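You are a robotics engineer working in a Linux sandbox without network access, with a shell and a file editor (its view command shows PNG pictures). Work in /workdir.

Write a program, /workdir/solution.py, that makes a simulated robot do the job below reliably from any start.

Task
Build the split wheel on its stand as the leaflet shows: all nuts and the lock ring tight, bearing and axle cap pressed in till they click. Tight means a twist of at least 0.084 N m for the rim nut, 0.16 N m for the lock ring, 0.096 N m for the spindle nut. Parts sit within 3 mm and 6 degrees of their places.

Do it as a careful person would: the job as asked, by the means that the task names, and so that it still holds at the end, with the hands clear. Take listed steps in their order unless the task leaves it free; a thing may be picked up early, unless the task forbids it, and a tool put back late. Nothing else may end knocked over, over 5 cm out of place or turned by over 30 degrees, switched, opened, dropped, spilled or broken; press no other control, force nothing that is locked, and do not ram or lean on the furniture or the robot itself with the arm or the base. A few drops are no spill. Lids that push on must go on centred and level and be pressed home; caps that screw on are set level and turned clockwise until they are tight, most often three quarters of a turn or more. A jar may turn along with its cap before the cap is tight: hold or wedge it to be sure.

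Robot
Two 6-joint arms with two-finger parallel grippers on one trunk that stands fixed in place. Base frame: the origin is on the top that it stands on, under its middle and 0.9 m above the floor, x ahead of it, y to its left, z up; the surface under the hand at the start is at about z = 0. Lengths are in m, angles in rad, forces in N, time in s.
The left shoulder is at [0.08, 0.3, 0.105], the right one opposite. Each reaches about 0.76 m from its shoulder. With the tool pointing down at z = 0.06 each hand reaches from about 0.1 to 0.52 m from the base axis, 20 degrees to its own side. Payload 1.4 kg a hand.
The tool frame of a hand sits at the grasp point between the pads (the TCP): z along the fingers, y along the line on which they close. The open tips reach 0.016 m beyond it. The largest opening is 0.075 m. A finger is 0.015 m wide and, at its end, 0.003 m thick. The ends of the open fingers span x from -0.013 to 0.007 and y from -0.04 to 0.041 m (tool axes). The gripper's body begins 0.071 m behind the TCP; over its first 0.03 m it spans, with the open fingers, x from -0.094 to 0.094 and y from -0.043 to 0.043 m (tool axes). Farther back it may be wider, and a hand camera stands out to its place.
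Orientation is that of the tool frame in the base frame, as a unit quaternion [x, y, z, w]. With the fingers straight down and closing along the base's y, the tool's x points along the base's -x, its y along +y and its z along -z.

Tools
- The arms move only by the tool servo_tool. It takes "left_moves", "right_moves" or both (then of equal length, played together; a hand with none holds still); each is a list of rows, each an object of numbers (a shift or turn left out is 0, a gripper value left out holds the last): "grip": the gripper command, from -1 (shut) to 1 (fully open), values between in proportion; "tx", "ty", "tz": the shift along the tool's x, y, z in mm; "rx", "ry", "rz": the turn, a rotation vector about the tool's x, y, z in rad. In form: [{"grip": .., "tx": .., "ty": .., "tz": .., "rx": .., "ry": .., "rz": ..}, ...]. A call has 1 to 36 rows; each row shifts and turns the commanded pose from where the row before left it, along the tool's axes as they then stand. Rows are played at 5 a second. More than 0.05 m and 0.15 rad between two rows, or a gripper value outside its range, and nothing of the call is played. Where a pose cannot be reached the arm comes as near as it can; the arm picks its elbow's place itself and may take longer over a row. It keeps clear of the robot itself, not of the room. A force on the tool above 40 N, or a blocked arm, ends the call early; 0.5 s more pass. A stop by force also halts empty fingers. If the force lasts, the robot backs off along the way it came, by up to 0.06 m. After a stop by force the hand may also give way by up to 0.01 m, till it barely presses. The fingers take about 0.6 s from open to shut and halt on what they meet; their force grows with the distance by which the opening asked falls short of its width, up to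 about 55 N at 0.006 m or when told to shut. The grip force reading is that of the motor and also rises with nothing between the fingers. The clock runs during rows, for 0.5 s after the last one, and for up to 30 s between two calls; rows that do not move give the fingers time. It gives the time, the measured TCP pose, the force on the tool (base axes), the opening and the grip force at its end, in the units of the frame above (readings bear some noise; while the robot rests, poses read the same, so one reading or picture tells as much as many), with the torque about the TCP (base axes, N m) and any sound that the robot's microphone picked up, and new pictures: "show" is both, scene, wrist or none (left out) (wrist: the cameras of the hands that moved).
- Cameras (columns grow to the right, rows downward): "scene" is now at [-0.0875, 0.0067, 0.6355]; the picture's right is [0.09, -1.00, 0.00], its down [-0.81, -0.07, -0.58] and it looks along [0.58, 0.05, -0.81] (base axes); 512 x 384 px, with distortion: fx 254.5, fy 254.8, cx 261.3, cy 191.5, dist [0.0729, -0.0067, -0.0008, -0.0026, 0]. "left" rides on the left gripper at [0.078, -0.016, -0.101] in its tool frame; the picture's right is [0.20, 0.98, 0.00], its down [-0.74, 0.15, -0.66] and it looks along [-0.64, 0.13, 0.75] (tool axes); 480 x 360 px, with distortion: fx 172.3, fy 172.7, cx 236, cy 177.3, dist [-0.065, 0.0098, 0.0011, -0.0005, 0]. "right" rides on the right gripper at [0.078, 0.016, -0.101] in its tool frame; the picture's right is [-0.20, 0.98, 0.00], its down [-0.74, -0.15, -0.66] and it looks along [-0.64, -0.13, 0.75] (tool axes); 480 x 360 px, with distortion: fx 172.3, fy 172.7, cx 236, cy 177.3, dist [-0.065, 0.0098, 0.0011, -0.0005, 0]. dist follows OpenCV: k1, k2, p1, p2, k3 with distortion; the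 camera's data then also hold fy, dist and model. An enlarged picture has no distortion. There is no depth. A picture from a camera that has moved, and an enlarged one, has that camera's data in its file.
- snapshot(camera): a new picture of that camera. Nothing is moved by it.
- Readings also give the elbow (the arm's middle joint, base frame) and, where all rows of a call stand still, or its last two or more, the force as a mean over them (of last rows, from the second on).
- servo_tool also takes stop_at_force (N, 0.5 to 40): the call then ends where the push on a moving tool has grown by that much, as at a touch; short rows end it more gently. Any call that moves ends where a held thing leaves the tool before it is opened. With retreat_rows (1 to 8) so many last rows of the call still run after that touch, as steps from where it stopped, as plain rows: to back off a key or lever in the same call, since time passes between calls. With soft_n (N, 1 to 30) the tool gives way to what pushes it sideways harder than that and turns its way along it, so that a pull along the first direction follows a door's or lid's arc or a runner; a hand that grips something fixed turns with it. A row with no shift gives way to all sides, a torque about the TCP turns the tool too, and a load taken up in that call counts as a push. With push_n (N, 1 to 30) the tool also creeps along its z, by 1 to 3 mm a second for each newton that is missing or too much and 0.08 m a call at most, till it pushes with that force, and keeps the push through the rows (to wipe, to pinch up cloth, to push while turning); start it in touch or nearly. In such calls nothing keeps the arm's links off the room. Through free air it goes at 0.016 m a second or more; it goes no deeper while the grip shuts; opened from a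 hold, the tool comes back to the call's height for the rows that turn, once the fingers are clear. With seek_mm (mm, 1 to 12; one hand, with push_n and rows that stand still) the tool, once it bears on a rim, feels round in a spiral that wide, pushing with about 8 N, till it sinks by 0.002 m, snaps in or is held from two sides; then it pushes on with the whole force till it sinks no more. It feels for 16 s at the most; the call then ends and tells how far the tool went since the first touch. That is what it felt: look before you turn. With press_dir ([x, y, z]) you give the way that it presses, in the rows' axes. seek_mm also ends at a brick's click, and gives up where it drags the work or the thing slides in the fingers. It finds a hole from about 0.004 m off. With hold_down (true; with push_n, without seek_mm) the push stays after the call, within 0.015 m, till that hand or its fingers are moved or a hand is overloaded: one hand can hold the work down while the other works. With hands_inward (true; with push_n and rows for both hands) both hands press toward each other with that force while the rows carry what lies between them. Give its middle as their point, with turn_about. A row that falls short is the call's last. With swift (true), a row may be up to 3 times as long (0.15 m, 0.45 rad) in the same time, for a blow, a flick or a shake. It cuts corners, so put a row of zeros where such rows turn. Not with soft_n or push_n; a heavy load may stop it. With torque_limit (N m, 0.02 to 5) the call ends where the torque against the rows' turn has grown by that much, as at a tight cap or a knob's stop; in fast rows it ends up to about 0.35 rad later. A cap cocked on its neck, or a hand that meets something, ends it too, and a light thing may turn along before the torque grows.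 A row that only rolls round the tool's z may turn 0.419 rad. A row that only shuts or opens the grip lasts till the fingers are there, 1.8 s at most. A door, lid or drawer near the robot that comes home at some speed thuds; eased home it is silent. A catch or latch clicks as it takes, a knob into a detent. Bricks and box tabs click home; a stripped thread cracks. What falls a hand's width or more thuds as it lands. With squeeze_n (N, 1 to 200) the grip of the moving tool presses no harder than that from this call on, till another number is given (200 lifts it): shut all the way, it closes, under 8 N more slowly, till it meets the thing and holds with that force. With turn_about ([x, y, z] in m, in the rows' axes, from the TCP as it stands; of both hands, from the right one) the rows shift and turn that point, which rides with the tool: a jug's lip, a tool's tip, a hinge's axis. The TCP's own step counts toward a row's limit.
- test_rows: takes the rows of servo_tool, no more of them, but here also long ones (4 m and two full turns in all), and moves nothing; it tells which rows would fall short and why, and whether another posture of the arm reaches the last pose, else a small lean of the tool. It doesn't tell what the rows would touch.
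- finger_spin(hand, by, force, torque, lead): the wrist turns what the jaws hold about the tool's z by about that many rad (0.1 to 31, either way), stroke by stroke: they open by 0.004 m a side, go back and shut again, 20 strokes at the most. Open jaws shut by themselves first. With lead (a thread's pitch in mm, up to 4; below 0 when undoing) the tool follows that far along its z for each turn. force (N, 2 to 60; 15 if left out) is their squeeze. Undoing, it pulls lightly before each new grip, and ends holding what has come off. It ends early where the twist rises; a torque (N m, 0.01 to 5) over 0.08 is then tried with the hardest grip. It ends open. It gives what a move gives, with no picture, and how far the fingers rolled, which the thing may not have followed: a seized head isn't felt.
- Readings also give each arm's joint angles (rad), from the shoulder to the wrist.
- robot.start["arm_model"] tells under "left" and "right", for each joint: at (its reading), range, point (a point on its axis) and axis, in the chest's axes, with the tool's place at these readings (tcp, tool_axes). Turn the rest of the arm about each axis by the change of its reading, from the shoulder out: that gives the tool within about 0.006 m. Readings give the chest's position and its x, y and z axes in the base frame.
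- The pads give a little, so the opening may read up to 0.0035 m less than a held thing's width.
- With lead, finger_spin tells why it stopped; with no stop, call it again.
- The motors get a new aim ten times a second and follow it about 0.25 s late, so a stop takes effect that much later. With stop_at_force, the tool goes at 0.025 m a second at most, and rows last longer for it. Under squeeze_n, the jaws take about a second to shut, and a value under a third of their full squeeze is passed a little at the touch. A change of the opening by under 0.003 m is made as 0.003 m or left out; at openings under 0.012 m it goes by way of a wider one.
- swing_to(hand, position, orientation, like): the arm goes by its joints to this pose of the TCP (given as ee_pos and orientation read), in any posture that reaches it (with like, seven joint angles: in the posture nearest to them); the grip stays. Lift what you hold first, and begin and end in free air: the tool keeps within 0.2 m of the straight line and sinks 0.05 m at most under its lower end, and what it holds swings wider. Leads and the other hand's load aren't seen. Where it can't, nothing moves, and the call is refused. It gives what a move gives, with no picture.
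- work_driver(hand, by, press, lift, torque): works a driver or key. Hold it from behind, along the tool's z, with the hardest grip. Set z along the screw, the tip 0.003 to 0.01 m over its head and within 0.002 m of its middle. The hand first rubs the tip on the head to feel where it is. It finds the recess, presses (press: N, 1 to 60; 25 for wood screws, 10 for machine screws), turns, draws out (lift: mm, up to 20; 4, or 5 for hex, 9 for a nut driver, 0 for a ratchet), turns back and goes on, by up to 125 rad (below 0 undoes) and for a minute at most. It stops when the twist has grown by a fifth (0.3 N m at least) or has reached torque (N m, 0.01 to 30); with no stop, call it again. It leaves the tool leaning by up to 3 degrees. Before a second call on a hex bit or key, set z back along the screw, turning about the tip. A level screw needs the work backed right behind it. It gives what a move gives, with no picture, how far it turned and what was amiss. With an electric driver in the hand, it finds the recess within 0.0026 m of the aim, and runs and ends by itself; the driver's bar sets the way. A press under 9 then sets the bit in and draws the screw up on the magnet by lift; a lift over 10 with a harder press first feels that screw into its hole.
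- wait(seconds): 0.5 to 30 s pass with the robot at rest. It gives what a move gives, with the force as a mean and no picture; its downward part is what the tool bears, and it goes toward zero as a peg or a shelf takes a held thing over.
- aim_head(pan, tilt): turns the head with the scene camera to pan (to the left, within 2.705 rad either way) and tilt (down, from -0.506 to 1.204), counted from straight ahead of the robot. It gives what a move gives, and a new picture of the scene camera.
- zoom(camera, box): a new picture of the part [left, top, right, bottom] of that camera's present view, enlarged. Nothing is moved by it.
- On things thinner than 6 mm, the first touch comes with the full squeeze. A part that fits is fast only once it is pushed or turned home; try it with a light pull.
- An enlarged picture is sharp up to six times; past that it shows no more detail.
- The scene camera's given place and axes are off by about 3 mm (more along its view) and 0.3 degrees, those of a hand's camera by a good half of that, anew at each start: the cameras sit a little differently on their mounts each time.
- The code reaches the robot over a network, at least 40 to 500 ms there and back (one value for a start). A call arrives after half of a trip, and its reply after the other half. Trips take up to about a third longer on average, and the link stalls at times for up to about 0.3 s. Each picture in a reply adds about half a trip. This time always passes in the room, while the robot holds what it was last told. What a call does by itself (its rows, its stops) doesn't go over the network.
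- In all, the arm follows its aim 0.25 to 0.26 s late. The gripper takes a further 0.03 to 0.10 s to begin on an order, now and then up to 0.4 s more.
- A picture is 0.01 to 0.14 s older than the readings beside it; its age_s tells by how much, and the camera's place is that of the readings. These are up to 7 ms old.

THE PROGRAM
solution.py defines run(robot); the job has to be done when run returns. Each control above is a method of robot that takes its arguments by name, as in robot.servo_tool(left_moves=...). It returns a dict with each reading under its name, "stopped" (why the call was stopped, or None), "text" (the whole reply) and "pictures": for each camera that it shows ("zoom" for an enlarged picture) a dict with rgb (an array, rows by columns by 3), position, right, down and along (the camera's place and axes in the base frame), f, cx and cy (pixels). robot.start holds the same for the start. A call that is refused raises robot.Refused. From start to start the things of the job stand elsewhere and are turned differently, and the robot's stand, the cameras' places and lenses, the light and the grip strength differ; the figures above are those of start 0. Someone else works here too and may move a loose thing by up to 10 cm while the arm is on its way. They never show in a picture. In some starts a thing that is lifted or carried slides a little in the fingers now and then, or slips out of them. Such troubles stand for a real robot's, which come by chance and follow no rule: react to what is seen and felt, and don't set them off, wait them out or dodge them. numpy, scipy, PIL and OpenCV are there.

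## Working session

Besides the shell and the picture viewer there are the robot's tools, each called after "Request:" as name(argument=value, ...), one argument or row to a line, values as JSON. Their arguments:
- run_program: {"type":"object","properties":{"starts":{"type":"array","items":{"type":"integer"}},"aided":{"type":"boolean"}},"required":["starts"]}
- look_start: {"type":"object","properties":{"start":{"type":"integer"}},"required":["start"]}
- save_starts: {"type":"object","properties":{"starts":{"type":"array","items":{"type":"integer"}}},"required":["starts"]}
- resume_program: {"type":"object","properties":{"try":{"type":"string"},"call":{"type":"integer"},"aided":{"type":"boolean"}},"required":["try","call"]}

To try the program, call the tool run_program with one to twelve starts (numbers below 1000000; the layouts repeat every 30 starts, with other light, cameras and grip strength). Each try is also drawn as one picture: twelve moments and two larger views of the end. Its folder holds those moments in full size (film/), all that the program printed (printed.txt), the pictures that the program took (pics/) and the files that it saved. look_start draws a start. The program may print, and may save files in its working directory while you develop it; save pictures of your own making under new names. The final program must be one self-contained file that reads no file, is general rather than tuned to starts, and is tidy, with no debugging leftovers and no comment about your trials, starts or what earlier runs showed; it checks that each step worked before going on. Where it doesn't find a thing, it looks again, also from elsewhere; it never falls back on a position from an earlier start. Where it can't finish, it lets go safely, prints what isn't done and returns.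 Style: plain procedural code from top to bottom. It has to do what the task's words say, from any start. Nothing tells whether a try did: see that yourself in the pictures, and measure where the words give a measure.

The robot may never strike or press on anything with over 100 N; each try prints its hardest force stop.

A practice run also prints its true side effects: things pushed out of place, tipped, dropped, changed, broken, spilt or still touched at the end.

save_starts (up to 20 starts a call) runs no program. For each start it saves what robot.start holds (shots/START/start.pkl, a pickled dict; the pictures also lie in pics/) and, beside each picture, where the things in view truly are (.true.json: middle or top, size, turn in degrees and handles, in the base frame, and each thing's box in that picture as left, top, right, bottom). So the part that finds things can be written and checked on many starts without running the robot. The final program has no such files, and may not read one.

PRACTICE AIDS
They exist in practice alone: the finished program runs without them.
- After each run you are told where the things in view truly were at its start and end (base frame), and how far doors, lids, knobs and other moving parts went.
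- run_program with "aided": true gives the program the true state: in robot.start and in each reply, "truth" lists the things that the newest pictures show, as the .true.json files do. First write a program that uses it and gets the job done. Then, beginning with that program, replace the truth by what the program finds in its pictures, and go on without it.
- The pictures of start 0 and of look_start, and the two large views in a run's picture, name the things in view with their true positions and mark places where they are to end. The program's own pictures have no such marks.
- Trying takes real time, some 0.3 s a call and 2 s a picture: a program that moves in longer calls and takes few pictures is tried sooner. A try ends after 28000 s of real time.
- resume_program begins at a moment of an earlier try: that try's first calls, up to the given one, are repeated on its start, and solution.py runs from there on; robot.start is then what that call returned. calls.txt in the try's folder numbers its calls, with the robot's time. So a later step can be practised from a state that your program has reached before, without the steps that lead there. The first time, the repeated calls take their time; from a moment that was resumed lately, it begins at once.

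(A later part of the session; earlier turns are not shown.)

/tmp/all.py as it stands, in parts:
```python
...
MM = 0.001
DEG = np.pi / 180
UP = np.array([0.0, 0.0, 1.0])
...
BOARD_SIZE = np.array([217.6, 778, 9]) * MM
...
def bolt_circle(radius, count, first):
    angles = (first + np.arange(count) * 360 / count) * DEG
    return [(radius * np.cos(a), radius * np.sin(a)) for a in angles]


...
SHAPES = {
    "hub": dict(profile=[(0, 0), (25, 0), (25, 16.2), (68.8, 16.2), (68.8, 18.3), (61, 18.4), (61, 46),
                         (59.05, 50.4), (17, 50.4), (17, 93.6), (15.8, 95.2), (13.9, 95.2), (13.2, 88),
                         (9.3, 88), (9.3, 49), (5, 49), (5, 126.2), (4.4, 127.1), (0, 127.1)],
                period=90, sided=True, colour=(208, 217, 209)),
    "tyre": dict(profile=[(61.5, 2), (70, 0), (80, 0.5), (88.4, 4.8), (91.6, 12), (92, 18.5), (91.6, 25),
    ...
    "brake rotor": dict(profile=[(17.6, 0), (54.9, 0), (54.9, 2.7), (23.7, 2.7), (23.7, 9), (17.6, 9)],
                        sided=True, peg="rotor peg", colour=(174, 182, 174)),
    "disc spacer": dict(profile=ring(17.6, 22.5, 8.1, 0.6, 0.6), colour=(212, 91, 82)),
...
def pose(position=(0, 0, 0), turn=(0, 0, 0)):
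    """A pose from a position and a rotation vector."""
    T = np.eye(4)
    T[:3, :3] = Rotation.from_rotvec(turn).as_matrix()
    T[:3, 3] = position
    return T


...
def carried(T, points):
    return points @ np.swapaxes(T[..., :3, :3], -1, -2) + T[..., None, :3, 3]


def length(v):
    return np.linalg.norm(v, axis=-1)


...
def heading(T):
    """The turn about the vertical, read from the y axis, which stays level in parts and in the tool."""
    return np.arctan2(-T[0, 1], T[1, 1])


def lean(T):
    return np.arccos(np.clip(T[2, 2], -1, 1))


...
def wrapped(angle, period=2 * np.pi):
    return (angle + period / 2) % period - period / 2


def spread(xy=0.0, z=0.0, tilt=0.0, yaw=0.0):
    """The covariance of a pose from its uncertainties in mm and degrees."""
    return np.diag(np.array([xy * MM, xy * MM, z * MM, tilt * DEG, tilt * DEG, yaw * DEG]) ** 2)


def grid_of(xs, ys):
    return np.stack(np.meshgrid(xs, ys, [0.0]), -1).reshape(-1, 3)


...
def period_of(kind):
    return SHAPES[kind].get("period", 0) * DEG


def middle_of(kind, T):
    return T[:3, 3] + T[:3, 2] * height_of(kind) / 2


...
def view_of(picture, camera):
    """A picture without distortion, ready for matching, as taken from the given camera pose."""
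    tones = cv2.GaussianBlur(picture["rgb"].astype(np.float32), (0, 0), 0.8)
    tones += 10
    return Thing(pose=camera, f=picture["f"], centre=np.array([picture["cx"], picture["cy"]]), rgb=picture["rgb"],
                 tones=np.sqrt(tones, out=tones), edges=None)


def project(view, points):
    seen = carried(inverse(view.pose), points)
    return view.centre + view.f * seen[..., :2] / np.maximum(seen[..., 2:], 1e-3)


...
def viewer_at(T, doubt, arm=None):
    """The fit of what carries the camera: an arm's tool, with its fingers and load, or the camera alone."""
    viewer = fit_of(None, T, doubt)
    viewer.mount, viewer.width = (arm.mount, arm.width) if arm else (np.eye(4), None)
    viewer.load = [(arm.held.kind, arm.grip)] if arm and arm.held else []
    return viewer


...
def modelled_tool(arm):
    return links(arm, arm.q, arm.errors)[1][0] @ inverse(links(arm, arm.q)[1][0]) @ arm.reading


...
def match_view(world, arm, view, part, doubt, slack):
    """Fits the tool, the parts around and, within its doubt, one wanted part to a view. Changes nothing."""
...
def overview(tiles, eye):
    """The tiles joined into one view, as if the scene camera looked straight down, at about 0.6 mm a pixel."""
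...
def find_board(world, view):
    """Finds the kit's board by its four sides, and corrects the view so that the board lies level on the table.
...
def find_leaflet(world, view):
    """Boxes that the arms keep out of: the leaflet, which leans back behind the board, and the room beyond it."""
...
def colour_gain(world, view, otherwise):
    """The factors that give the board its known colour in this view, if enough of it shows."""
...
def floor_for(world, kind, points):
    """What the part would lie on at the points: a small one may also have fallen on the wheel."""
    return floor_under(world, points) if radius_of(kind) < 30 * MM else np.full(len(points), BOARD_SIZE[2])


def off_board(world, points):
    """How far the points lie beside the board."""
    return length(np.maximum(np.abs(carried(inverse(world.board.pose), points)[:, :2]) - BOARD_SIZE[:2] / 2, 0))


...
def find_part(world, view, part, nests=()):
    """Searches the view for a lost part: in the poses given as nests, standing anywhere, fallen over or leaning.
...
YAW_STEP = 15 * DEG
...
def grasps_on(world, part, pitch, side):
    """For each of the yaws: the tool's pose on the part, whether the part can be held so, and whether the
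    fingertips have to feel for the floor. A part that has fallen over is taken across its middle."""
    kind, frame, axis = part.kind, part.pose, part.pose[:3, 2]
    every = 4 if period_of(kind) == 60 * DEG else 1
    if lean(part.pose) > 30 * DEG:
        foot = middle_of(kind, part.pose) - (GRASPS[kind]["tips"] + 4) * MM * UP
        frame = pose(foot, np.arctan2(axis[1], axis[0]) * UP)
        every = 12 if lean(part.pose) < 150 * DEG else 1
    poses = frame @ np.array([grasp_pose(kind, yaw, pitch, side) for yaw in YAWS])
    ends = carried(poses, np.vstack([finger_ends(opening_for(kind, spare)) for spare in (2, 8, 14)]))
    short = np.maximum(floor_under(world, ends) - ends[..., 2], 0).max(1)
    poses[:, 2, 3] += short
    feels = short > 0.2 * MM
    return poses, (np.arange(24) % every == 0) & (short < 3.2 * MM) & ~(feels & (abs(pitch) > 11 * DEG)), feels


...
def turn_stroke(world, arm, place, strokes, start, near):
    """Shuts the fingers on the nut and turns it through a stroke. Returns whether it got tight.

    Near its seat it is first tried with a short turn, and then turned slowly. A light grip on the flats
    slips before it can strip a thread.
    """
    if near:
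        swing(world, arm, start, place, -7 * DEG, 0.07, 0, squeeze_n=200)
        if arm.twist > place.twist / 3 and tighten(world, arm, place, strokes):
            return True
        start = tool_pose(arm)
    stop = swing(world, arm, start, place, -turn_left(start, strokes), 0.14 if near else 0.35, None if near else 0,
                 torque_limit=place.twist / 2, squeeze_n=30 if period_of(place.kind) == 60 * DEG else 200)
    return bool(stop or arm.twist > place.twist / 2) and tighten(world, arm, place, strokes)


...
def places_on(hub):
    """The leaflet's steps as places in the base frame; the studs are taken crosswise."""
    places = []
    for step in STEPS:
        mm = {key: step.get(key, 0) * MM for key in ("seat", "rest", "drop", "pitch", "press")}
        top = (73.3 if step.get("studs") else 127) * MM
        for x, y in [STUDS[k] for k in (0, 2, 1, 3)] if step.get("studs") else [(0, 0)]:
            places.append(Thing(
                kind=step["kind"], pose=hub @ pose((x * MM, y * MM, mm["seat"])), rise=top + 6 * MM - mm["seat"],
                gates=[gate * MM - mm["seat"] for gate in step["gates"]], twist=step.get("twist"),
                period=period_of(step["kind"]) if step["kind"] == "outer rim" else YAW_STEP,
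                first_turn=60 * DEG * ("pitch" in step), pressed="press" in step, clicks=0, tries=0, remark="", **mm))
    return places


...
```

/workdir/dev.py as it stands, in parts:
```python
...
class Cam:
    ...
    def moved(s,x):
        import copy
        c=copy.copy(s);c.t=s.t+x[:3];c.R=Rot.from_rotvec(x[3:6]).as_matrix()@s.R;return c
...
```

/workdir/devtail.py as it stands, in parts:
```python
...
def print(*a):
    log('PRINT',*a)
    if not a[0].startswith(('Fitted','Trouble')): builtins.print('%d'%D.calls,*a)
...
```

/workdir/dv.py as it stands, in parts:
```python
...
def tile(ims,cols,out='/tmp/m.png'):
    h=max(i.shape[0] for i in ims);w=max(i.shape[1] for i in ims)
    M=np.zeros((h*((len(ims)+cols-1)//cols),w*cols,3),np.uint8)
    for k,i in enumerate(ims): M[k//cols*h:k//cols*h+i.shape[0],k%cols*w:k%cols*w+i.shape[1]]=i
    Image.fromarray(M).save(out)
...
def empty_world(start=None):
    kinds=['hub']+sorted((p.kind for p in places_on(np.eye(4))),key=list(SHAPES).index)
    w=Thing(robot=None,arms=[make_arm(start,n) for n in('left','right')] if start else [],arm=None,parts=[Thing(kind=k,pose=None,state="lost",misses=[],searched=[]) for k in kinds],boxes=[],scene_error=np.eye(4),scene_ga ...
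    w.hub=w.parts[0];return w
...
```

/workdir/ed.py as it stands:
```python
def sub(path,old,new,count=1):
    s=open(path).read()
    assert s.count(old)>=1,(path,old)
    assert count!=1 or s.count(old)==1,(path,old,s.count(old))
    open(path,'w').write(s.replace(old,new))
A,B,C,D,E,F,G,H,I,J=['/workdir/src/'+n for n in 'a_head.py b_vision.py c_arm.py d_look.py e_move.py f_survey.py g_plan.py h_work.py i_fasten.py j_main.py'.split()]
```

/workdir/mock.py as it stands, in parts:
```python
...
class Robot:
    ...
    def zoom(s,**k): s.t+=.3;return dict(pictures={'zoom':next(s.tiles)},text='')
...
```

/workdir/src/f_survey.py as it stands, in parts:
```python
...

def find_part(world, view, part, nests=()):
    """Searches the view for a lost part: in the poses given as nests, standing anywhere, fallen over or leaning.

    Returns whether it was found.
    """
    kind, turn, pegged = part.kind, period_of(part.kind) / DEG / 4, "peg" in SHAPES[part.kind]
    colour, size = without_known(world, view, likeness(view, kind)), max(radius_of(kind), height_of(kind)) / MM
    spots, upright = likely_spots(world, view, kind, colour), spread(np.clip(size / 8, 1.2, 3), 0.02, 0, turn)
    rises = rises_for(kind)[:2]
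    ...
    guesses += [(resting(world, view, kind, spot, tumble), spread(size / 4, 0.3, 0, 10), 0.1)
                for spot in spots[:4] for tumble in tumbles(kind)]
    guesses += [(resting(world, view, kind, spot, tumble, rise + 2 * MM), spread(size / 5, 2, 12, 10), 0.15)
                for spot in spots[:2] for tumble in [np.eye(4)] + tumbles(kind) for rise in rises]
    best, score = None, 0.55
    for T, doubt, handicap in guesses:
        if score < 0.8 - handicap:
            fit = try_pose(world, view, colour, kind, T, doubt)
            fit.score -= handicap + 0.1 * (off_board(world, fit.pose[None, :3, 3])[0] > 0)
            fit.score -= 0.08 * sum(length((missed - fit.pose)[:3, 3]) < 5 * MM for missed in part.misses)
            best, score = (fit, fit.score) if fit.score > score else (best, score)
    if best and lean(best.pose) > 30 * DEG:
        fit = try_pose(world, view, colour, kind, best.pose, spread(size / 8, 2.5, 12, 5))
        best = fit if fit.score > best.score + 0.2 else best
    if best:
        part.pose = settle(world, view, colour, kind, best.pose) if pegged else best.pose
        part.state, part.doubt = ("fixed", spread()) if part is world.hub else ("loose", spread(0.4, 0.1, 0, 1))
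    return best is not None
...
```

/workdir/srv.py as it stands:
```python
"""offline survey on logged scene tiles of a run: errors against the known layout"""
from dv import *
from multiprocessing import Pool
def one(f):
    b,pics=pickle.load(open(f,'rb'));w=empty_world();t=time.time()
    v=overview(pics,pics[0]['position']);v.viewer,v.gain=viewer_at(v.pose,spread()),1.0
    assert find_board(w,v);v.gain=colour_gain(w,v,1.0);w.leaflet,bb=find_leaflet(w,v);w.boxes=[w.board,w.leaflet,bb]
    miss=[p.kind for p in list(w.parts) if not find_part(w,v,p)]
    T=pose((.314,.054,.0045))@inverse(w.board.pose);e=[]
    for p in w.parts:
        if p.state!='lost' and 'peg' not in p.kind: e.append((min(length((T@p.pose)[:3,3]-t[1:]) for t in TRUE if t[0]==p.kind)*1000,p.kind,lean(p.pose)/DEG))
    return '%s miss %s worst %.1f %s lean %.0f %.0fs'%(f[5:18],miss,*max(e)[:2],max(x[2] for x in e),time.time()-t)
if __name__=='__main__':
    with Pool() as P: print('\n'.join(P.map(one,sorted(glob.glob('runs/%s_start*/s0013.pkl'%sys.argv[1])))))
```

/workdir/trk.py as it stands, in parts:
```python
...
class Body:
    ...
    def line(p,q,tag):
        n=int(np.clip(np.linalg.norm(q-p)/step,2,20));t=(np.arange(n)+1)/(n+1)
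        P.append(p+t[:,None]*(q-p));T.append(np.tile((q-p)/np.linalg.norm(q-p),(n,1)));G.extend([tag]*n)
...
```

View /workdir/runs/016_start39/s0013.jpg

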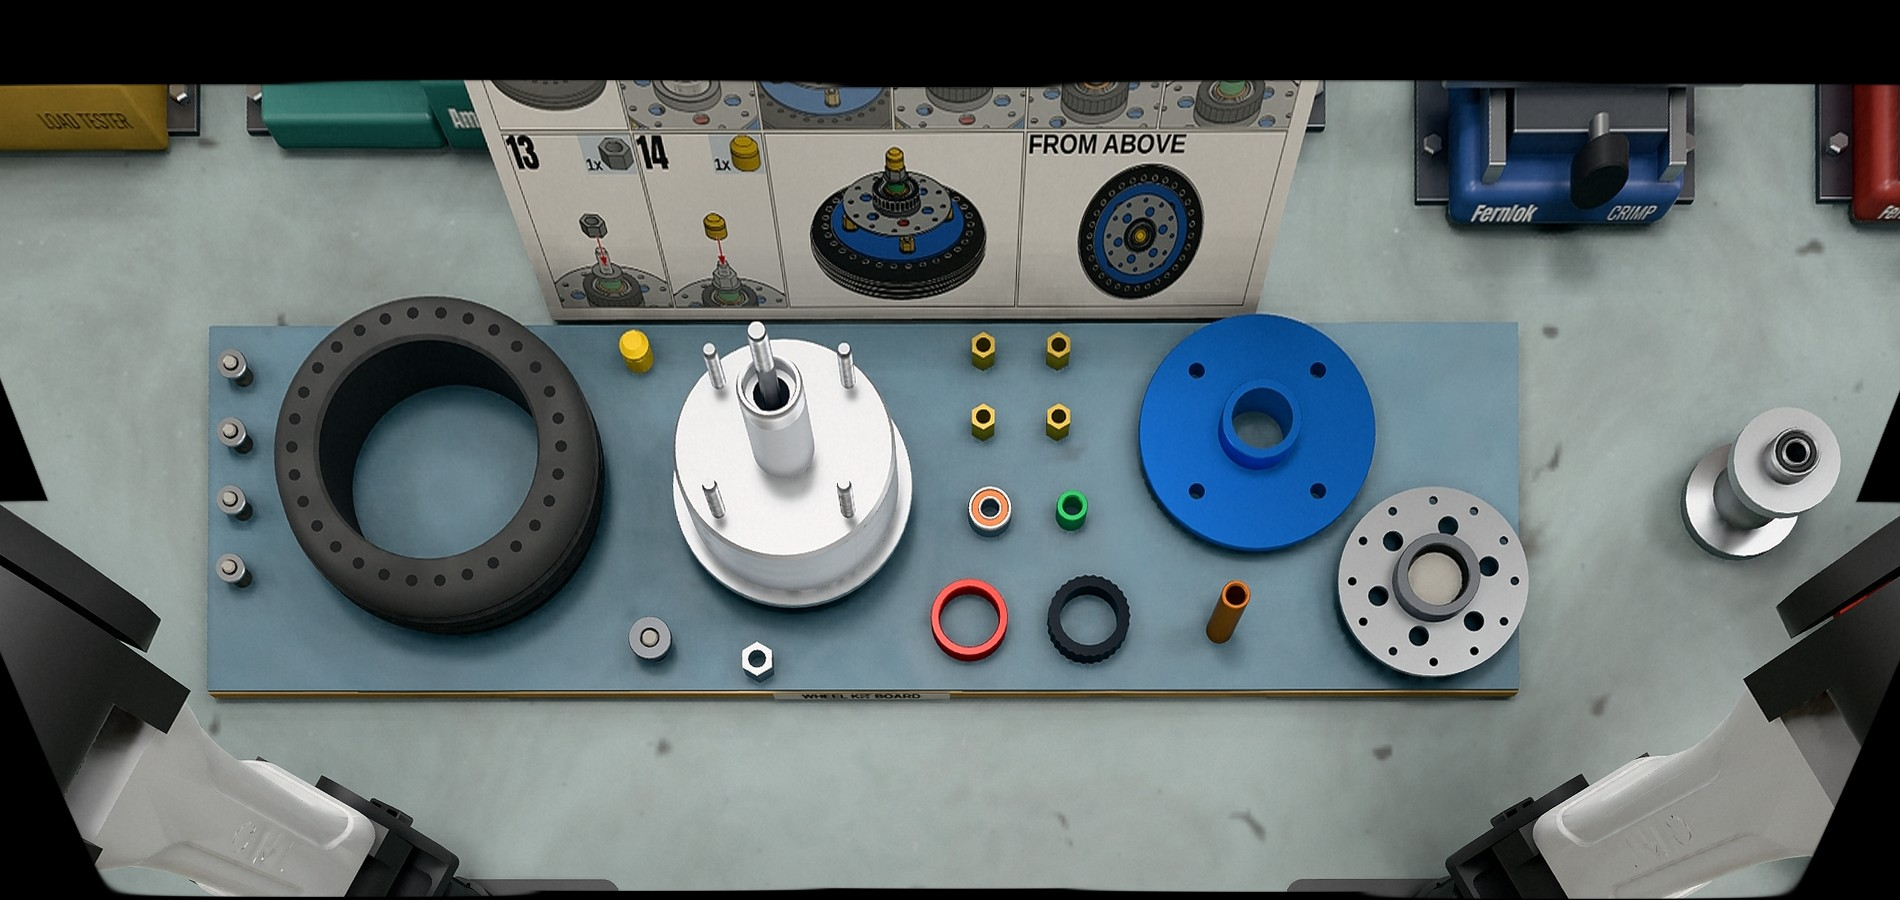

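```bash
cd /workdir; export OMP_NUM_THREADS=1 OPENBLAS_NUM_THREADS=1; cat > /tmp/t39.py <<'EOF'
import sys;sys.path.insert(0,'/workdir')
import dv;from dv import *
for f in sys.argv[1:]:
    b,pics=pickle.load(open(f,'rb'));w=empty_world()
    v=overview(pics,pics[0]['position']);v.viewer,v.gain=viewer_at(v.pose,spread()),1.0
    assert find_board(w,v);v.gain=colour_gain(w,v,1.0);w.leaflet,bb=find_leaflet(w,v);w.boxes=[w.board,w.leaflet,bb]
    tp=dv.try_pose
    def spy(world,view,colour,kind,T,doubt):
        fit=tp(world,view,colour,kind,T,doubt)
        if kind=='rim washer' and fit.score>0.45: print('   ',fit.pose[:3,3]*1000,'lean %.0f match %.2f score %.2f n %d shown %.2f'%(lean(fit.pose)/DEG,fit.match,fit.score,fit.count,fit.shown))
        return fit
    dv.try_pose=spy
    for p in list(w.parts):
        ok=find_part(w,v,p)
        if p.kind=='rim washer': print(p.kind,ok and p.pose[:3,3]*1000)
    dv.try_pose=tp
EOF
python3 /tmp/t39.py runs/016_start39/s0013.pkl; ls pics | head -30; ls start0/pics
```

```text
    [270.07 421.42  18.  ] lean 0 match 0.84 score 0.84 n 32 shown 1.00
    [270.08 421.25  18.  ] lean 0 match 0.84 score 0.84 n 32 shown 1.00
rim washer [270.08 421.25  18.  ]
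    [390.07 421.23  18.  ] lean 0 match 0.69 score 0.69 n 32 shown 1.00
    [397.2  427.56   9.  ] lean 0 match 0.69 score 0.69 n 32 shown 1.00
    [350.29 421.04  18.  ] lean 0 match 0.78 score 0.78 n 32 shown 1.00
    [356.67 427.6    9.  ] lean 0 match 0.78 score 0.78 n 32 shown 1.00
    [309.86 421.41  18.  ] lean 0 match 0.81 score 0.81 n 32 shown 1.00
    [310.06 421.15  18.  ] lean 0 match 0.81 score 0.81 n 32 shown 1.00
rim washer [310.06 421.15  18.  ]
    [390.07 421.23  18.  ] lean 0 match 0.69 score 0.69 n 32 shown 1.00
    [397.2  427.56   9.  ] lean 0 match 0.69 score 0.69 n 32 shown 1.00
    [350.29 421.04  18.  ] lean 0 match 0.78 score 0.78 n 32 shown 1.00
    [356.67 427.6    9.  ] lean 0 match 0.78 score 0.78 n 32 shown 1.00
    [368.73 104.04  67.  ] lean 0 match 0.65 score 0.65 n 23 shown 0.66
    [376.17 105.91  58.  ] lean 0 match 0.67 score 0.67 n 21 shown 0.62
    [299.94  80.75 106.  ] lean 0 match 0.70 score 0.70 n 37 shown 1.00
    [350.25 420.93  18.  ] lean 0 match 0.81 score 0.81 n 32 shown 1.00
rim washer [350.25 420.93  18.  ]
    [390.07 421.23  18.  ] lean 0 match 0.69 score 0.69 n 32 shown 1.00
    [397.2  427.56   9.  ] lean 0 match 0.69 score 0.69 n 32 shown 1.00
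    [368.73 104.04  67.  ] lean 0 match 0.65 score 0.65 n 23 shown 0.66
    [376.17 105.91  58.  ] lean 0 match 0.67 score 0.67 n 21 shown 0.62
    [299.94  80.75 106.  ] lean 0 match 0.70 score 0.70 n 37 shown 1.00
rim washer [299.94  80.75 106.  ]
000_left.json
000_left.png
000_right.json
000_right.png
000_scene.json
000_scene.png
```

```bash
cd /workdir; export OMP_NUM_THREADS=1 OPENBLAS_NUM_THREADS=1; python3 - <<'EOF'
exec(open('ed.py').read())
sub(F,'''def find_part(world, view, part, nests=()):''','''def is_astray(world, part, T):
    """Whether the pose is an unlikely one: beside the board, or on the hub for a part that was never moved."""
    on_hub = floor_for(world, part.kind, middle_of(part.kind, T)[None])[0] > BOARD_SIZE[2]
    return off_board(world, T[None, :3, 3])[0] > 0 or (on_hub and part.pose is None)


def find_part(world, view, part, nests=()):''')
sub(F,'''            fit.score -= handicap + 0.1 * (off_board(world, fit.pose[None, :3, 3])[0] > 0)
''','''            fit.score -= handicap + 0.1 * is_astray(world, part, fit.pose)
''')
EOF
python3 srv.py 016; for r in 013 014 015; do ls runs/${r}_start*/s0013.pkl 2>/dev/null | wc -l; done; python3 srv.py 013
```

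```text
016_start30/s miss [] worst 0.6 disc spacer lean 0 14s
016_start31/s miss [] worst 0.5 axle spacer lean 0 15s
016_start32/s miss [] worst 0.7 wide washer lean 0 15s
016_start33/s miss [] worst 0.6 disc spacer lean 0 15s
016_start34/s miss [] worst 1.1 wide washer lean 0 13s
016_start35/s miss [] worst 1.1 wide washer lean 0 15s
016_start36/s miss [] worst 0.4 wide washer lean 0 15s
016_start37/s miss [] worst 0.4 disc spacer lean 0 15s
016_start38/s miss [] worst 0.5 wide washer lean 0 13s
016_start39/s miss [] worst 0.5 wide washer lean 0 14s
016_start40/s miss [] worst 1.0 wide washer lean 0 15s
016_start41/s miss [] worst 0.5 spacer tube lean 0 12s
4
12
12
013_start0/s0 miss [] worst 0.6 wide washer lean 0 14s
013_start1/s0 miss [] worst 0.7 wide washer lean 0 17s
013_start2/s0 miss [] worst 0.8 wide washer lean 0 15s
013_start3/s0 miss [] worst 1.0 wide washer lean 0 15s
```

```bash
cd /workdir; ls runs | sed 's/_start.*//' | uniq -c; ls runs/001*/pics 2>/dev/null | head -20; ls runs/002*/pics 2>/dev/null | head -20
```

```text
      1 002
      1 003
      1 004
      1 005
      1 006
      3 007
      1 008
      4 009
     12 010
     12 011
      1 012
      4 013
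     12 014
     12 015
     12 016
002_zoom.png
003_zoom.png
004_zoom.png
005_zoom.png
006_zoom.png
```

```bash
cd /workdir; export OMP_NUM_THREADS=1 OPENBLAS_NUM_THREADS=1; python3 srv.py 014; python3 srv.py 015; python3 - <<'EOF'
from PIL import Image
import glob
fs=sorted(glob.glob('/workdir/runs/002*/pics/*zoom.png'))
ims=[Image.open(f) for f in fs];print([i.size for i in ims])
w,h=ims[0].size
M=Image.new('RGB',(w*3,h*2))
for k,i in enumerate(ims): M.paste(i,(k%3*w,k//3*h))
M.save('/tmp/leaf.png')
EOF
```

```text
014_start0/s0 miss [] worst 0.6 wide washer lean 0 14s
014_start1/s0 miss [] worst 0.6 disc spacer lean 0 14s
014_start10/s miss [] worst 0.5 wide washer lean 0 15s
014_start11/s miss [] worst 0.4 wide washer lean 0 14s
014_start2/s0 miss [] worst 1.0 wide washer lean 0 13s
014_start3/s0 miss [] worst 1.1 wide washer lean 0 14s
014_start4/s0 miss [] worst 0.5 wide washer lean 0 18s
014_start5/s0 miss [] worst 0.4 wide washer lean 0 15s
014_start6/s0 miss [] worst 0.4 brake rotor lean 0 12s
014_start7/s0 miss [] worst 0.5 wide washer lean 0 13s
014_start8/s0 miss [] worst 0.4 wide washer lean 0 15s
014_start9/s0 miss [] worst 0.5 wide washer lean 0 13s
015_start0/s0 miss [] worst 0.5 hub bearing lean 0 11s
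015_start1/s0 miss [] worst 0.6 disc spacer lean 0 11s
015_start10/s miss [] worst 0.5 wide washer lean 0 15s
015_start11/s miss [] worst 0.3 wide washer lean 0 12s
015_start2/s0 miss [] worst 0.8 wide washer lean 0 13s
015_start3/s0 miss [] worst 1.1 wide washer lean 0 11s
015_start4/s0 miss [] worst 0.5 wide washer lean 0 12s
015_start5/s0 miss [] worst 0.4 axle cap lean 0 11s
015_start6/s0 miss [] worst 0.4 axle cap lean 0 11s
015_start7/s0 miss [] worst 0.5 disc spacer lean 0 10s
015_start8/s0 miss [] worst 0.5 spindle nut lean 0 12s
015_start9/s0 miss [] worst 0.5 wide washer lean 0 10s
[(512, 384), (512, 384), (512, 384), (512, 384), (512, 384)]
```

View /tmp/leaf.png

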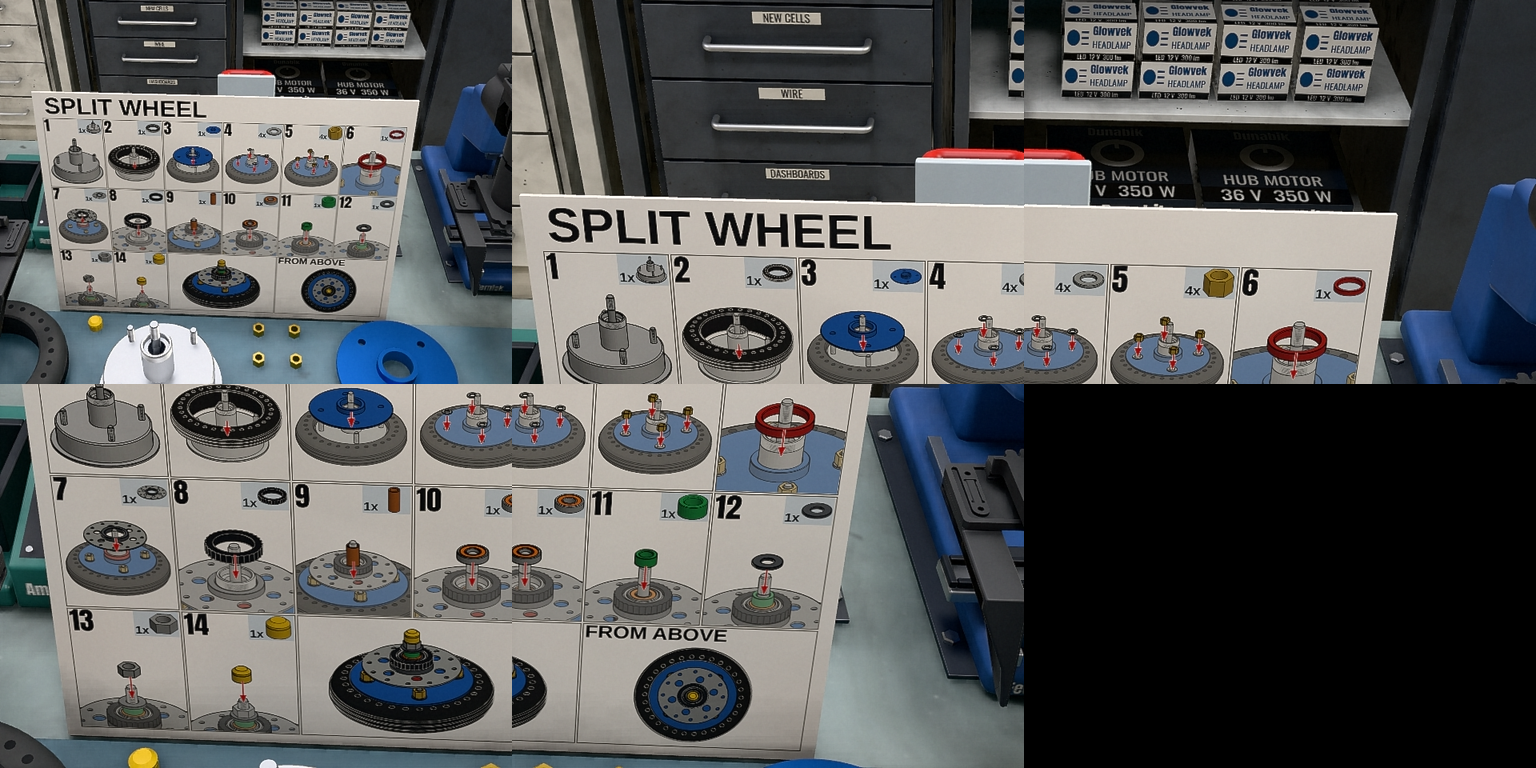

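```bash
cd /workdir; ls shots/0 shots/0/pics; python3 - <<'EOF'
import json,glob
for f in glob.glob('/workdir/shots/0/pics/*scene*.true.json'):
    T=json.load(open(f));th=T['things'] if isinstance(T,dict) and 'things' in T else T
    if isinstance(T,dict): print([k for k in T])
    for t in th: print(json.dumps(t)[:330])
EOF
for s in 30 31 32 33 34 35 36 37 38 39 40 41; do grep "RESULT brake rotor\|RESULT tyre" runs/016_start$s/log.txt | sed 's/.*RESULT//' | tr '\n' ' '; echo; done
```

```text
shots/0:
pics
start.pkl

shots/0/pics:
000_left.json
000_left.png
000_left.true.json
000_right.json
000_right.png
000_right.true.json
000_scene.json
000_scene.png
000_scene.true.json
['time_s', 'things']
{"name": "solid tyre", "centre": [0.324, 0.294, 0.028], "size": [0.184, 0.184, 0.037], "yaw": -90.0, "tilt": 0, "foot_top_z": [0.009, 0.046], "box": [140, 165, 207, 221]}
{"name": "outer rim", "centre": [0.352, -0.178, 0.019], "size": [0.138, 0.138, 0.019], "yaw": -90.0, "tilt": 0, "foot_top_z": [0.009, 0.028], "box": [313, 178, 362, 218]}
{"name": "rim washer", "centre": [0.272, 0.422, 0.019], "size": [0.017, 0.017, 0.002], "yaw": -90.0, "tilt": 0, "foot_top_z": [0.018, 0.02], "box": [121, 203, 128, 207]}
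{"name": "rim washer", "centre": [0.312, 0.422, 0.019], "size": [0.017, 0.017, 0.002], "yaw": -90.0, "tilt": 0, "foot_top_z": [0.018, 0.02], "box": [127, 191, 133, 196]}
{"name": "rim washer", "centre": [0.352, 0.422, 0.019], "size": [0.017, 0.017, 0.002], "yaw": -90.0, "tilt": 0, "foot_top_z": [0.018, 0.02]}
{"name": "disc spacer", "centre": [0.244, -0.01, 0.013], "size": [0.045, 0.045, 0.008], "yaw": -90.0, "tilt": 0, "foot_top_z": [0.009, 0.017], "box": [269, 218, 286, 234]}
{"name": "brake rotor", "centre": [0.262, -0.279, 0.024], "size": [0.11, 0.11, 0.009], "yaw": -90.0, "tilt": 0, "foot_top_z": [0.019, 0.028], "box": [358, 210, 402, 247]}
{"name": "spacer tube", "centre": [0.24, -0.158, 0.028], "size": [0.016, 0.016, 0.038], "yaw": -90.0, "tilt": 0, "foot_top_z": [0.009, 0.047], "box": [329, 224, 339, 235]}
{"name": "axle spacer", "centre": [0.308, -0.07, 0.014], "size": [0.018, 0.018, 0.01], "yaw": -90.0, "tilt": 0, "foot_top_z": [0.009, 0.019], "box": [296, 204, 303, 211]}
{"name": "wide washer", "centre": [0.23, 0.176, 0.02], "size": [0.025, 0.025, 0.003], "yaw": -90.0, "tilt": 0, "foot_top_z": [0.018, 0.021], "box": [204, 220, 214, 229]}
{"name": "rim nut", "centre": [0.36, -0.018, 0.014], "size": [0.013, 0.015, 0.01], "yaw": -90.0, "tilt": 0, "foot_top_z": [0.009, 0.019], "box": [280, 189, 285, 195]}
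{"name": "rim nut", "centre": [0.36, -0.062, 0.014], "size": [0.013, 0.015, 0.01], "yaw": -90.0, "tilt": 0, "foot_top_z": [0.009, 0.019], "box": [295, 190, 299, 195]}
{"name": "rim nut", "centre": [0.402, -0.018, 0.014], "size": [0.013, 0.015, 0.01], "yaw": -90.0, "tilt": 0, "foot_top_z": [0.009, 0.019], "box": [281, 177, 285, 184]}
{"name": "rim nut", "centre": [0.402, -0.062, 0.014], "size": [0.013, 0.015, 0.01], "yaw": -90.0, "tilt": 0, "foot_top_z": [0.009, 0.019], "box": [295, 179, 299, 184]}
{"name": "lock ring", "centre": [0.244, -0.08, 0.014], "size": [0.048, 0.048, 0.009], "yaw": -90.0, "tilt": 0, "foot_top_z": [0.009, 0.018], "box": [295, 220, 313, 237]}
{"name": "hub bearing", "centre": [0.308, -0.022, 0.013], "size": [0.026, 0.026, 0.008], "yaw": -90.0, "tilt": 0, "foot_top_z": [0.009, 0.017], "box": [278, 202, 288, 211]}
 tyre [-0.04 0.46 0.66 -0.15 0.06 -30.3] TRUTH [314.0 93.0 47.0] t0 y-120.0  brake rotor [0.32 0.04 -0.20 0.40 0.40 30.3] TRUTH [314.0 92.0 90.0] t0 y-59.0 
 tyre [0.69 0.01 0.08 -0.21 0.23 -0.29] TRUTH [314.0 92.0 47.0] t0 y-88.0  brake rotor [0.32 -0.21 -0.66 0.23 0.39 30.3] TRUTH [315.0 92.0 90.0] t0 y-57.0 
 tyre [0.26 0.16 0.14 -0.25 0.05 -30.7] TRUTH [314.0 93.0 47.0] t0 y-120.0  brake rotor [0.42 0.01 -0.31 0.37 0.43 30.1] TRUTH [315.0 92.0 90.0] t0 y-59.0 
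 tyre [0.10 0.35 0.38 -0.29 0.01 -0.33] TRUTH [314.0 93.0 47.0] t0 y-89.0  brake rotor [-0.61 -0.51 -0.21 0.12 0.36 15.1] TRUTH [314.0 91.0 91.0] t0 y-57.0 
 tyre [-0.18 0.11 0.41 -0.19 -0.04 -30.3] TRUTH [314.0 92.0 47.0] t0 y-120.0  brake rotor [0.38 -0.11 -0.20 0.25 0.35 29.9] TRUTH [315.0 92.0 90.0] t0 y-58.0 
 tyre [0.01 0.19 0.08 -0.30 0.13 -30.6] TRUTH [314.0 93.0 47.0] t0 y-121.0  brake rotor [0.26 0.06 -0.49 0.44 0.48 15.4] TRUTH [315.0 92.0 91.0] t0 y-78.0 
 tyre [0.41 -0.42 0.70 -0.24 0.02 -0.53] TRUTH [314.0 92.0 47.0] t0 y-87.0  brake rotor [0.11 -0.31 -0.04 0.20 0.35 30.0] TRUTH [315.0 92.0 90.0] t0 y-60.0 
 tyre [0.31 -0.16 0.80 -0.02 0.09 -30.7] TRUTH [314.0 92.0 47.0] t0 y-121.0  brake rotor [0.25 -0.10 -0.04 0.07 0.36 30.3] TRUTH [315.0 92.0 91.0] t0 y-58.0 
 tyre [-0.18 -0.10 0.31 -0.26 0.07 -0.34] TRUTH [314.0 92.0 47.0] t0 y-88.0  brake rotor [0.45 -0.49 -0.10 -0.09 0.62 75.0] TRUTH [315.0 92.0 91.0] t0 y-15.0 
 tyre [-0.26 0.30 0.36 -0.19 0.00 -30.2] TRUTH [313.0 93.0 47.0] t0 y-120.0  brake rotor [0.26 -0.60 -0.07 -0.26 0.61 75.1] TRUTH [314.0 92.0 90.0] t0 y-15.0 
 tyre [0.17 -0.23 -0.23 -0.14 0.42 -30.4] TRUTH [314.0 93.0 47.0] t0 y-120.0  brake rotor [0.28 -0.14 -0.55 -0.27 0.52 30.5] TRUTH [315.0 92.0 90.0] t0 y-58.0 
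 tyre [-0.55 0.41 0.68 -0.21 -0.06 -0.42] TRUTH [313.0 93.0 47.0] t0 y-87.0  brake rotor [-0.04 -0.71 -0.32 -0.17 0.14 75.4] TRUTH [314.0 92.0 90.0] t0 y-15.0 
```

View /workdir/start0/pics/000_scene.png

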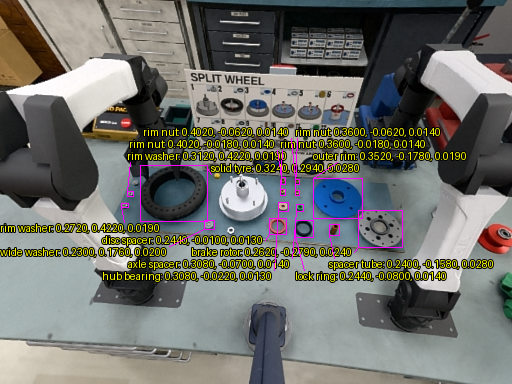

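```bash
cd /workdir; export OMP_NUM_THREADS=1 OPENBLAS_NUM_THREADS=1; cat > /tmp/leaf.py <<'EOF'
import sys;sys.path.insert(0,'/workdir')
from dv import *
b,pics=pickle.load(open('runs/016_start39/s0013.pkl','rb'));w=empty_world()
v=overview(pics,pics[0]['position']);v.viewer,v.gain=viewer_at(v.pose,spread()),1.0
assert find_board(w,v);v.gain=colour_gain(w,v,1.0);w.leaflet,bb=find_leaflet(w,v);w.boxes=[w.board,w.leaflet,bb]
for p in list(w.parts)[:4]: find_part(w,v,p)
def flat(T,ex,ey,half,n=700):
    g=np.linspace(-half,half,n);X,Y=np.meshgrid(g,-g)
    P=T+X[...,None]*ex+Y[...,None]*ey
    uv=project(v,P.reshape(-1,3)).reshape(n,n,2).astype(np.float32)
    return cv2.remap(v.rgb,uv[...,0],uv[...,1],cv2.INTER_CUBIC)
L=w.leaflet.pose
g=grid_of(np.arange(-.2,.2,.001),np.arange(-.15,.15,.001));P=carried(L,np.c_[0*g[:,0],g[:,0],g[:,1]])
c=P[np.argmin(length(project(v,P)-[1140,236]))]
a=flat(c,-L[:3,1],L[:3,2],0.036)
r=w.parts[3];bimg=flat(r.pose[:3,3]+2.7*MM*UP,np.array([0,-1,0.]),np.array([1,0,0.]),0.07)
for im in(a,bimg):
    for ang in range(15,375,60): cv2.line(im,(350,350),(int(350+340*np.cos(ang*DEG)),int(350-340*np.sin(ang*DEG))),(255,0,255),1)
tile([a,bimg],2,'/tmp/m.png')
EOF
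python3 /tmp/leaf.py
```

```text
(no output)
```

View /tmp/m.png

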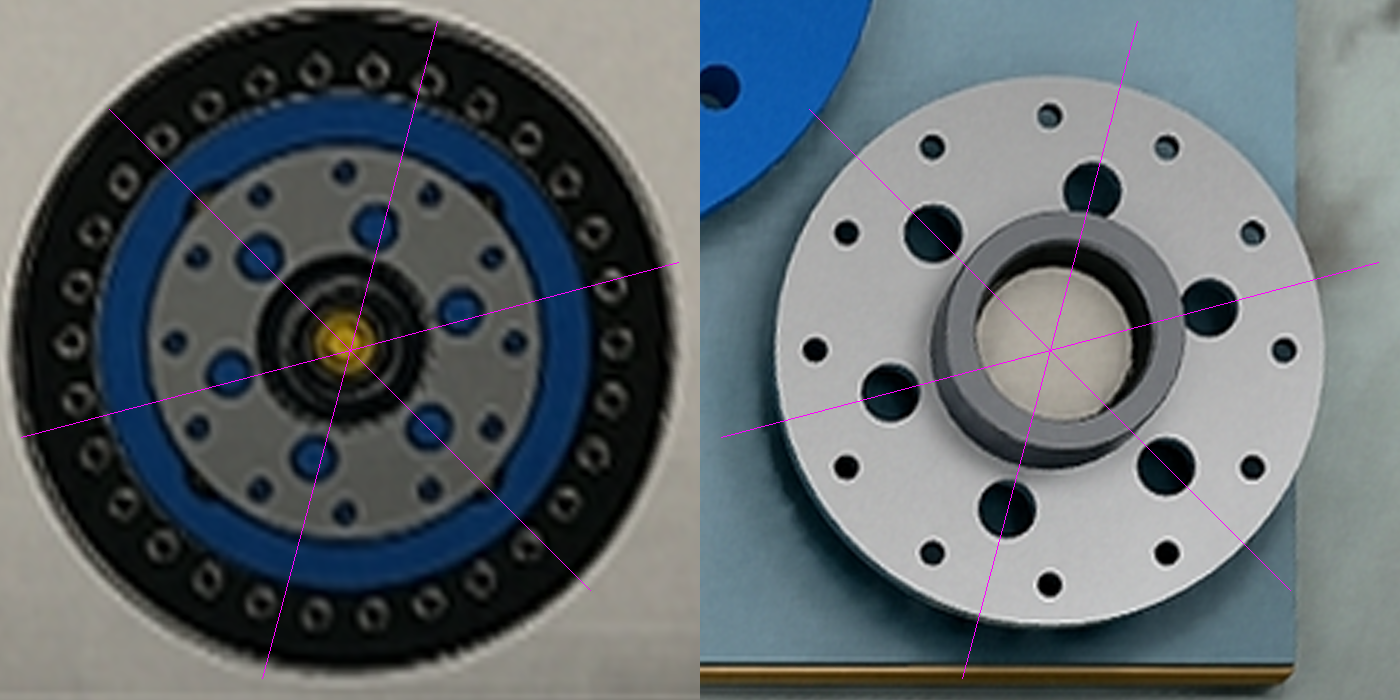

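```bash
cd /workdir; export OMP_NUM_THREADS=1 OPENBLAS_NUM_THREADS=1; python3 - <<'EOF'
exec(open('ed.py').read())
sub(A,'''                        sided=True, peg="rotor peg", colour=(174, 182, 174)),''','''                        marks=[(5.7, 2.7, x, y) for x, y in bolt_circle(32.9, 6, 45)],
                        period=60, sided=True, peg="rotor peg", colour=(174, 182, 174)),''')
sub(A,'''def middle_of(kind, T):''','''def has_flats(kind):
    return len(SHAPES[kind].get("corners", [])) == 6


def middle_of(kind, T):''')
sub(G,'every = 4 if period_of(kind) == 60 * DEG else 1','every = 4 if has_flats(kind) else 1')
sub(I,'squeeze_n=30 if period_of(place.kind) == 60 * DEG else 200)','squeeze_n=30 if has_flats(place.kind) else 200)')
sub(J,'''period=period_of(step["kind"]) if step["kind"] == "outer rim" else YAW_STEP,''','''period=YAW_STEP if "pitch" in step else max(period_of(step["kind"]), YAW_STEP),''')
EOF
cat > /tmp/rot.py <<'EOF'
import sys;sys.path.insert(0,'/workdir')
from dv import *
import re
start=pickle.load(open('shots/3/start.pkl','rb'))
for s in map(int,sys.argv[1:]):
    d='runs/016_start%d/'%s;L=open(d+'log.txt').read().split('\n')
    cps={}
    for l in L:
        m=re.match(r' *(\d+) .*(CHECKPOINT|RESULT) ([a-z ]+[a-z])(.*)',l)
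        if m: cps[m[2][0]+m[3]]=(int(m[1]),m[4])
    true=float(cps['Rbrake rotor'][1].split(' y')[-1])+90
    out=[]
    fs=sorted(glob.glob(d+'v0*.pkl'));num=lambda f:int(f[-8:-4])
    def last_before(n): return [f for f in fs if num(f)<=n][-1]
    for tag in('Rbrake rotor','Rlock ring','Rspacer tube','Rhub bearing','Rspindle nut','Raxle cap'):
        f=last_before(cps[tag][0]);state,name,pic,idx,doubt=pickle.load(open(f,'rb'));w=pickle.loads(state);arm=[a for a in w.arms if a.name==name][0]
        r=[p for p in w.parts if p.kind=='brake rotor'][0];r.pose=pose(r.pose[:3,3],true*DEG*UP)
        view=view_of(pic,modelled_tool(arm)@arm.mount);m=match_view(w,arm,view,r,spread(0.5,0.5,0.3,15),0.0002);g=m.fits[-1]
        out.append('%5.1f m%.2f'%(wrapped(heading(g.pose)-true*DEG,60*DEG)/DEG,g.match))
    print(s,'true',true,' | '.join(out),flush=True)
EOF
python3 /tmp/rot.py 30 31 32 33 34 35 36 37 38 39 40 41
```

```text
30 true 31.0   0.5 m0.74 |   0.1 m0.82 |   0.2 m0.79 |   0.2 m0.88 |  -0.2 m0.89 |  -0.1 m0.91
31 true 33.0  -0.3 m0.74 |  -0.7 m0.82 |  -0.5 m0.86 |  -0.6 m0.90 |  -1.1 m0.91 |  -1.0 m0.89
32 true 31.0   0.1 m0.75 |  -0.0 m0.89 |   0.2 m0.86 |   0.2 m0.87 |  -0.4 m0.89 |  -0.3 m0.91
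33 true 33.0   0.5 m0.82 |   0.2 m0.90 |   0.4 m0.86 |   0.4 m0.91 |  -0.1 m0.92 |   0.0 m0.91
34 true 32.0   0.5 m0.76 |   0.3 m0.86 |   0.4 m0.86 |   0.4 m0.88 |   0.1 m0.86 |   0.2 m0.91
35 true 12.0   0.6 m0.78 |   0.5 m0.86 |   0.4 m0.85 |   0.6 m0.92 |  -0.0 m0.88 |   0.2 m0.91
36 true 30.0   1.2 m0.75 |   1.1 m0.79 |   1.6 m0.82 |   1.4 m0.87 |   0.6 m0.86 |   0.8 m0.89
37 true 32.0   0.5 m0.72 |   0.1 m0.75 |   0.4 m0.72 |   0.1 m0.81 |  -0.2 m0.85 |  -0.3 m0.86
38 true 75.0   0.3 m0.78 |   0.4 m0.87 |   0.4 m0.85 |   0.4 m0.92 |  -0.2 m0.86 |  -0.1 m0.91
39 true 75.0   0.3 m0.80 |  -0.2 m0.88 |  -0.2 m0.85 |  -0.2 m0.93 |  -0.7 m0.93 |  -0.5 m0.91
40 true 32.0  -0.2 m0.76 |  -0.3 m0.88 |  -0.2 m0.85 |  -0.3 m0.88 |  -0.6 m0.88 |  -0.6 m0.89
41 true 75.0   0.8 m0.83 |   0.3 m0.74 |   0.3 m0.78 |   0.3 m0.87 |  -0.2 m0.86 |  -0.1 m0.89
```

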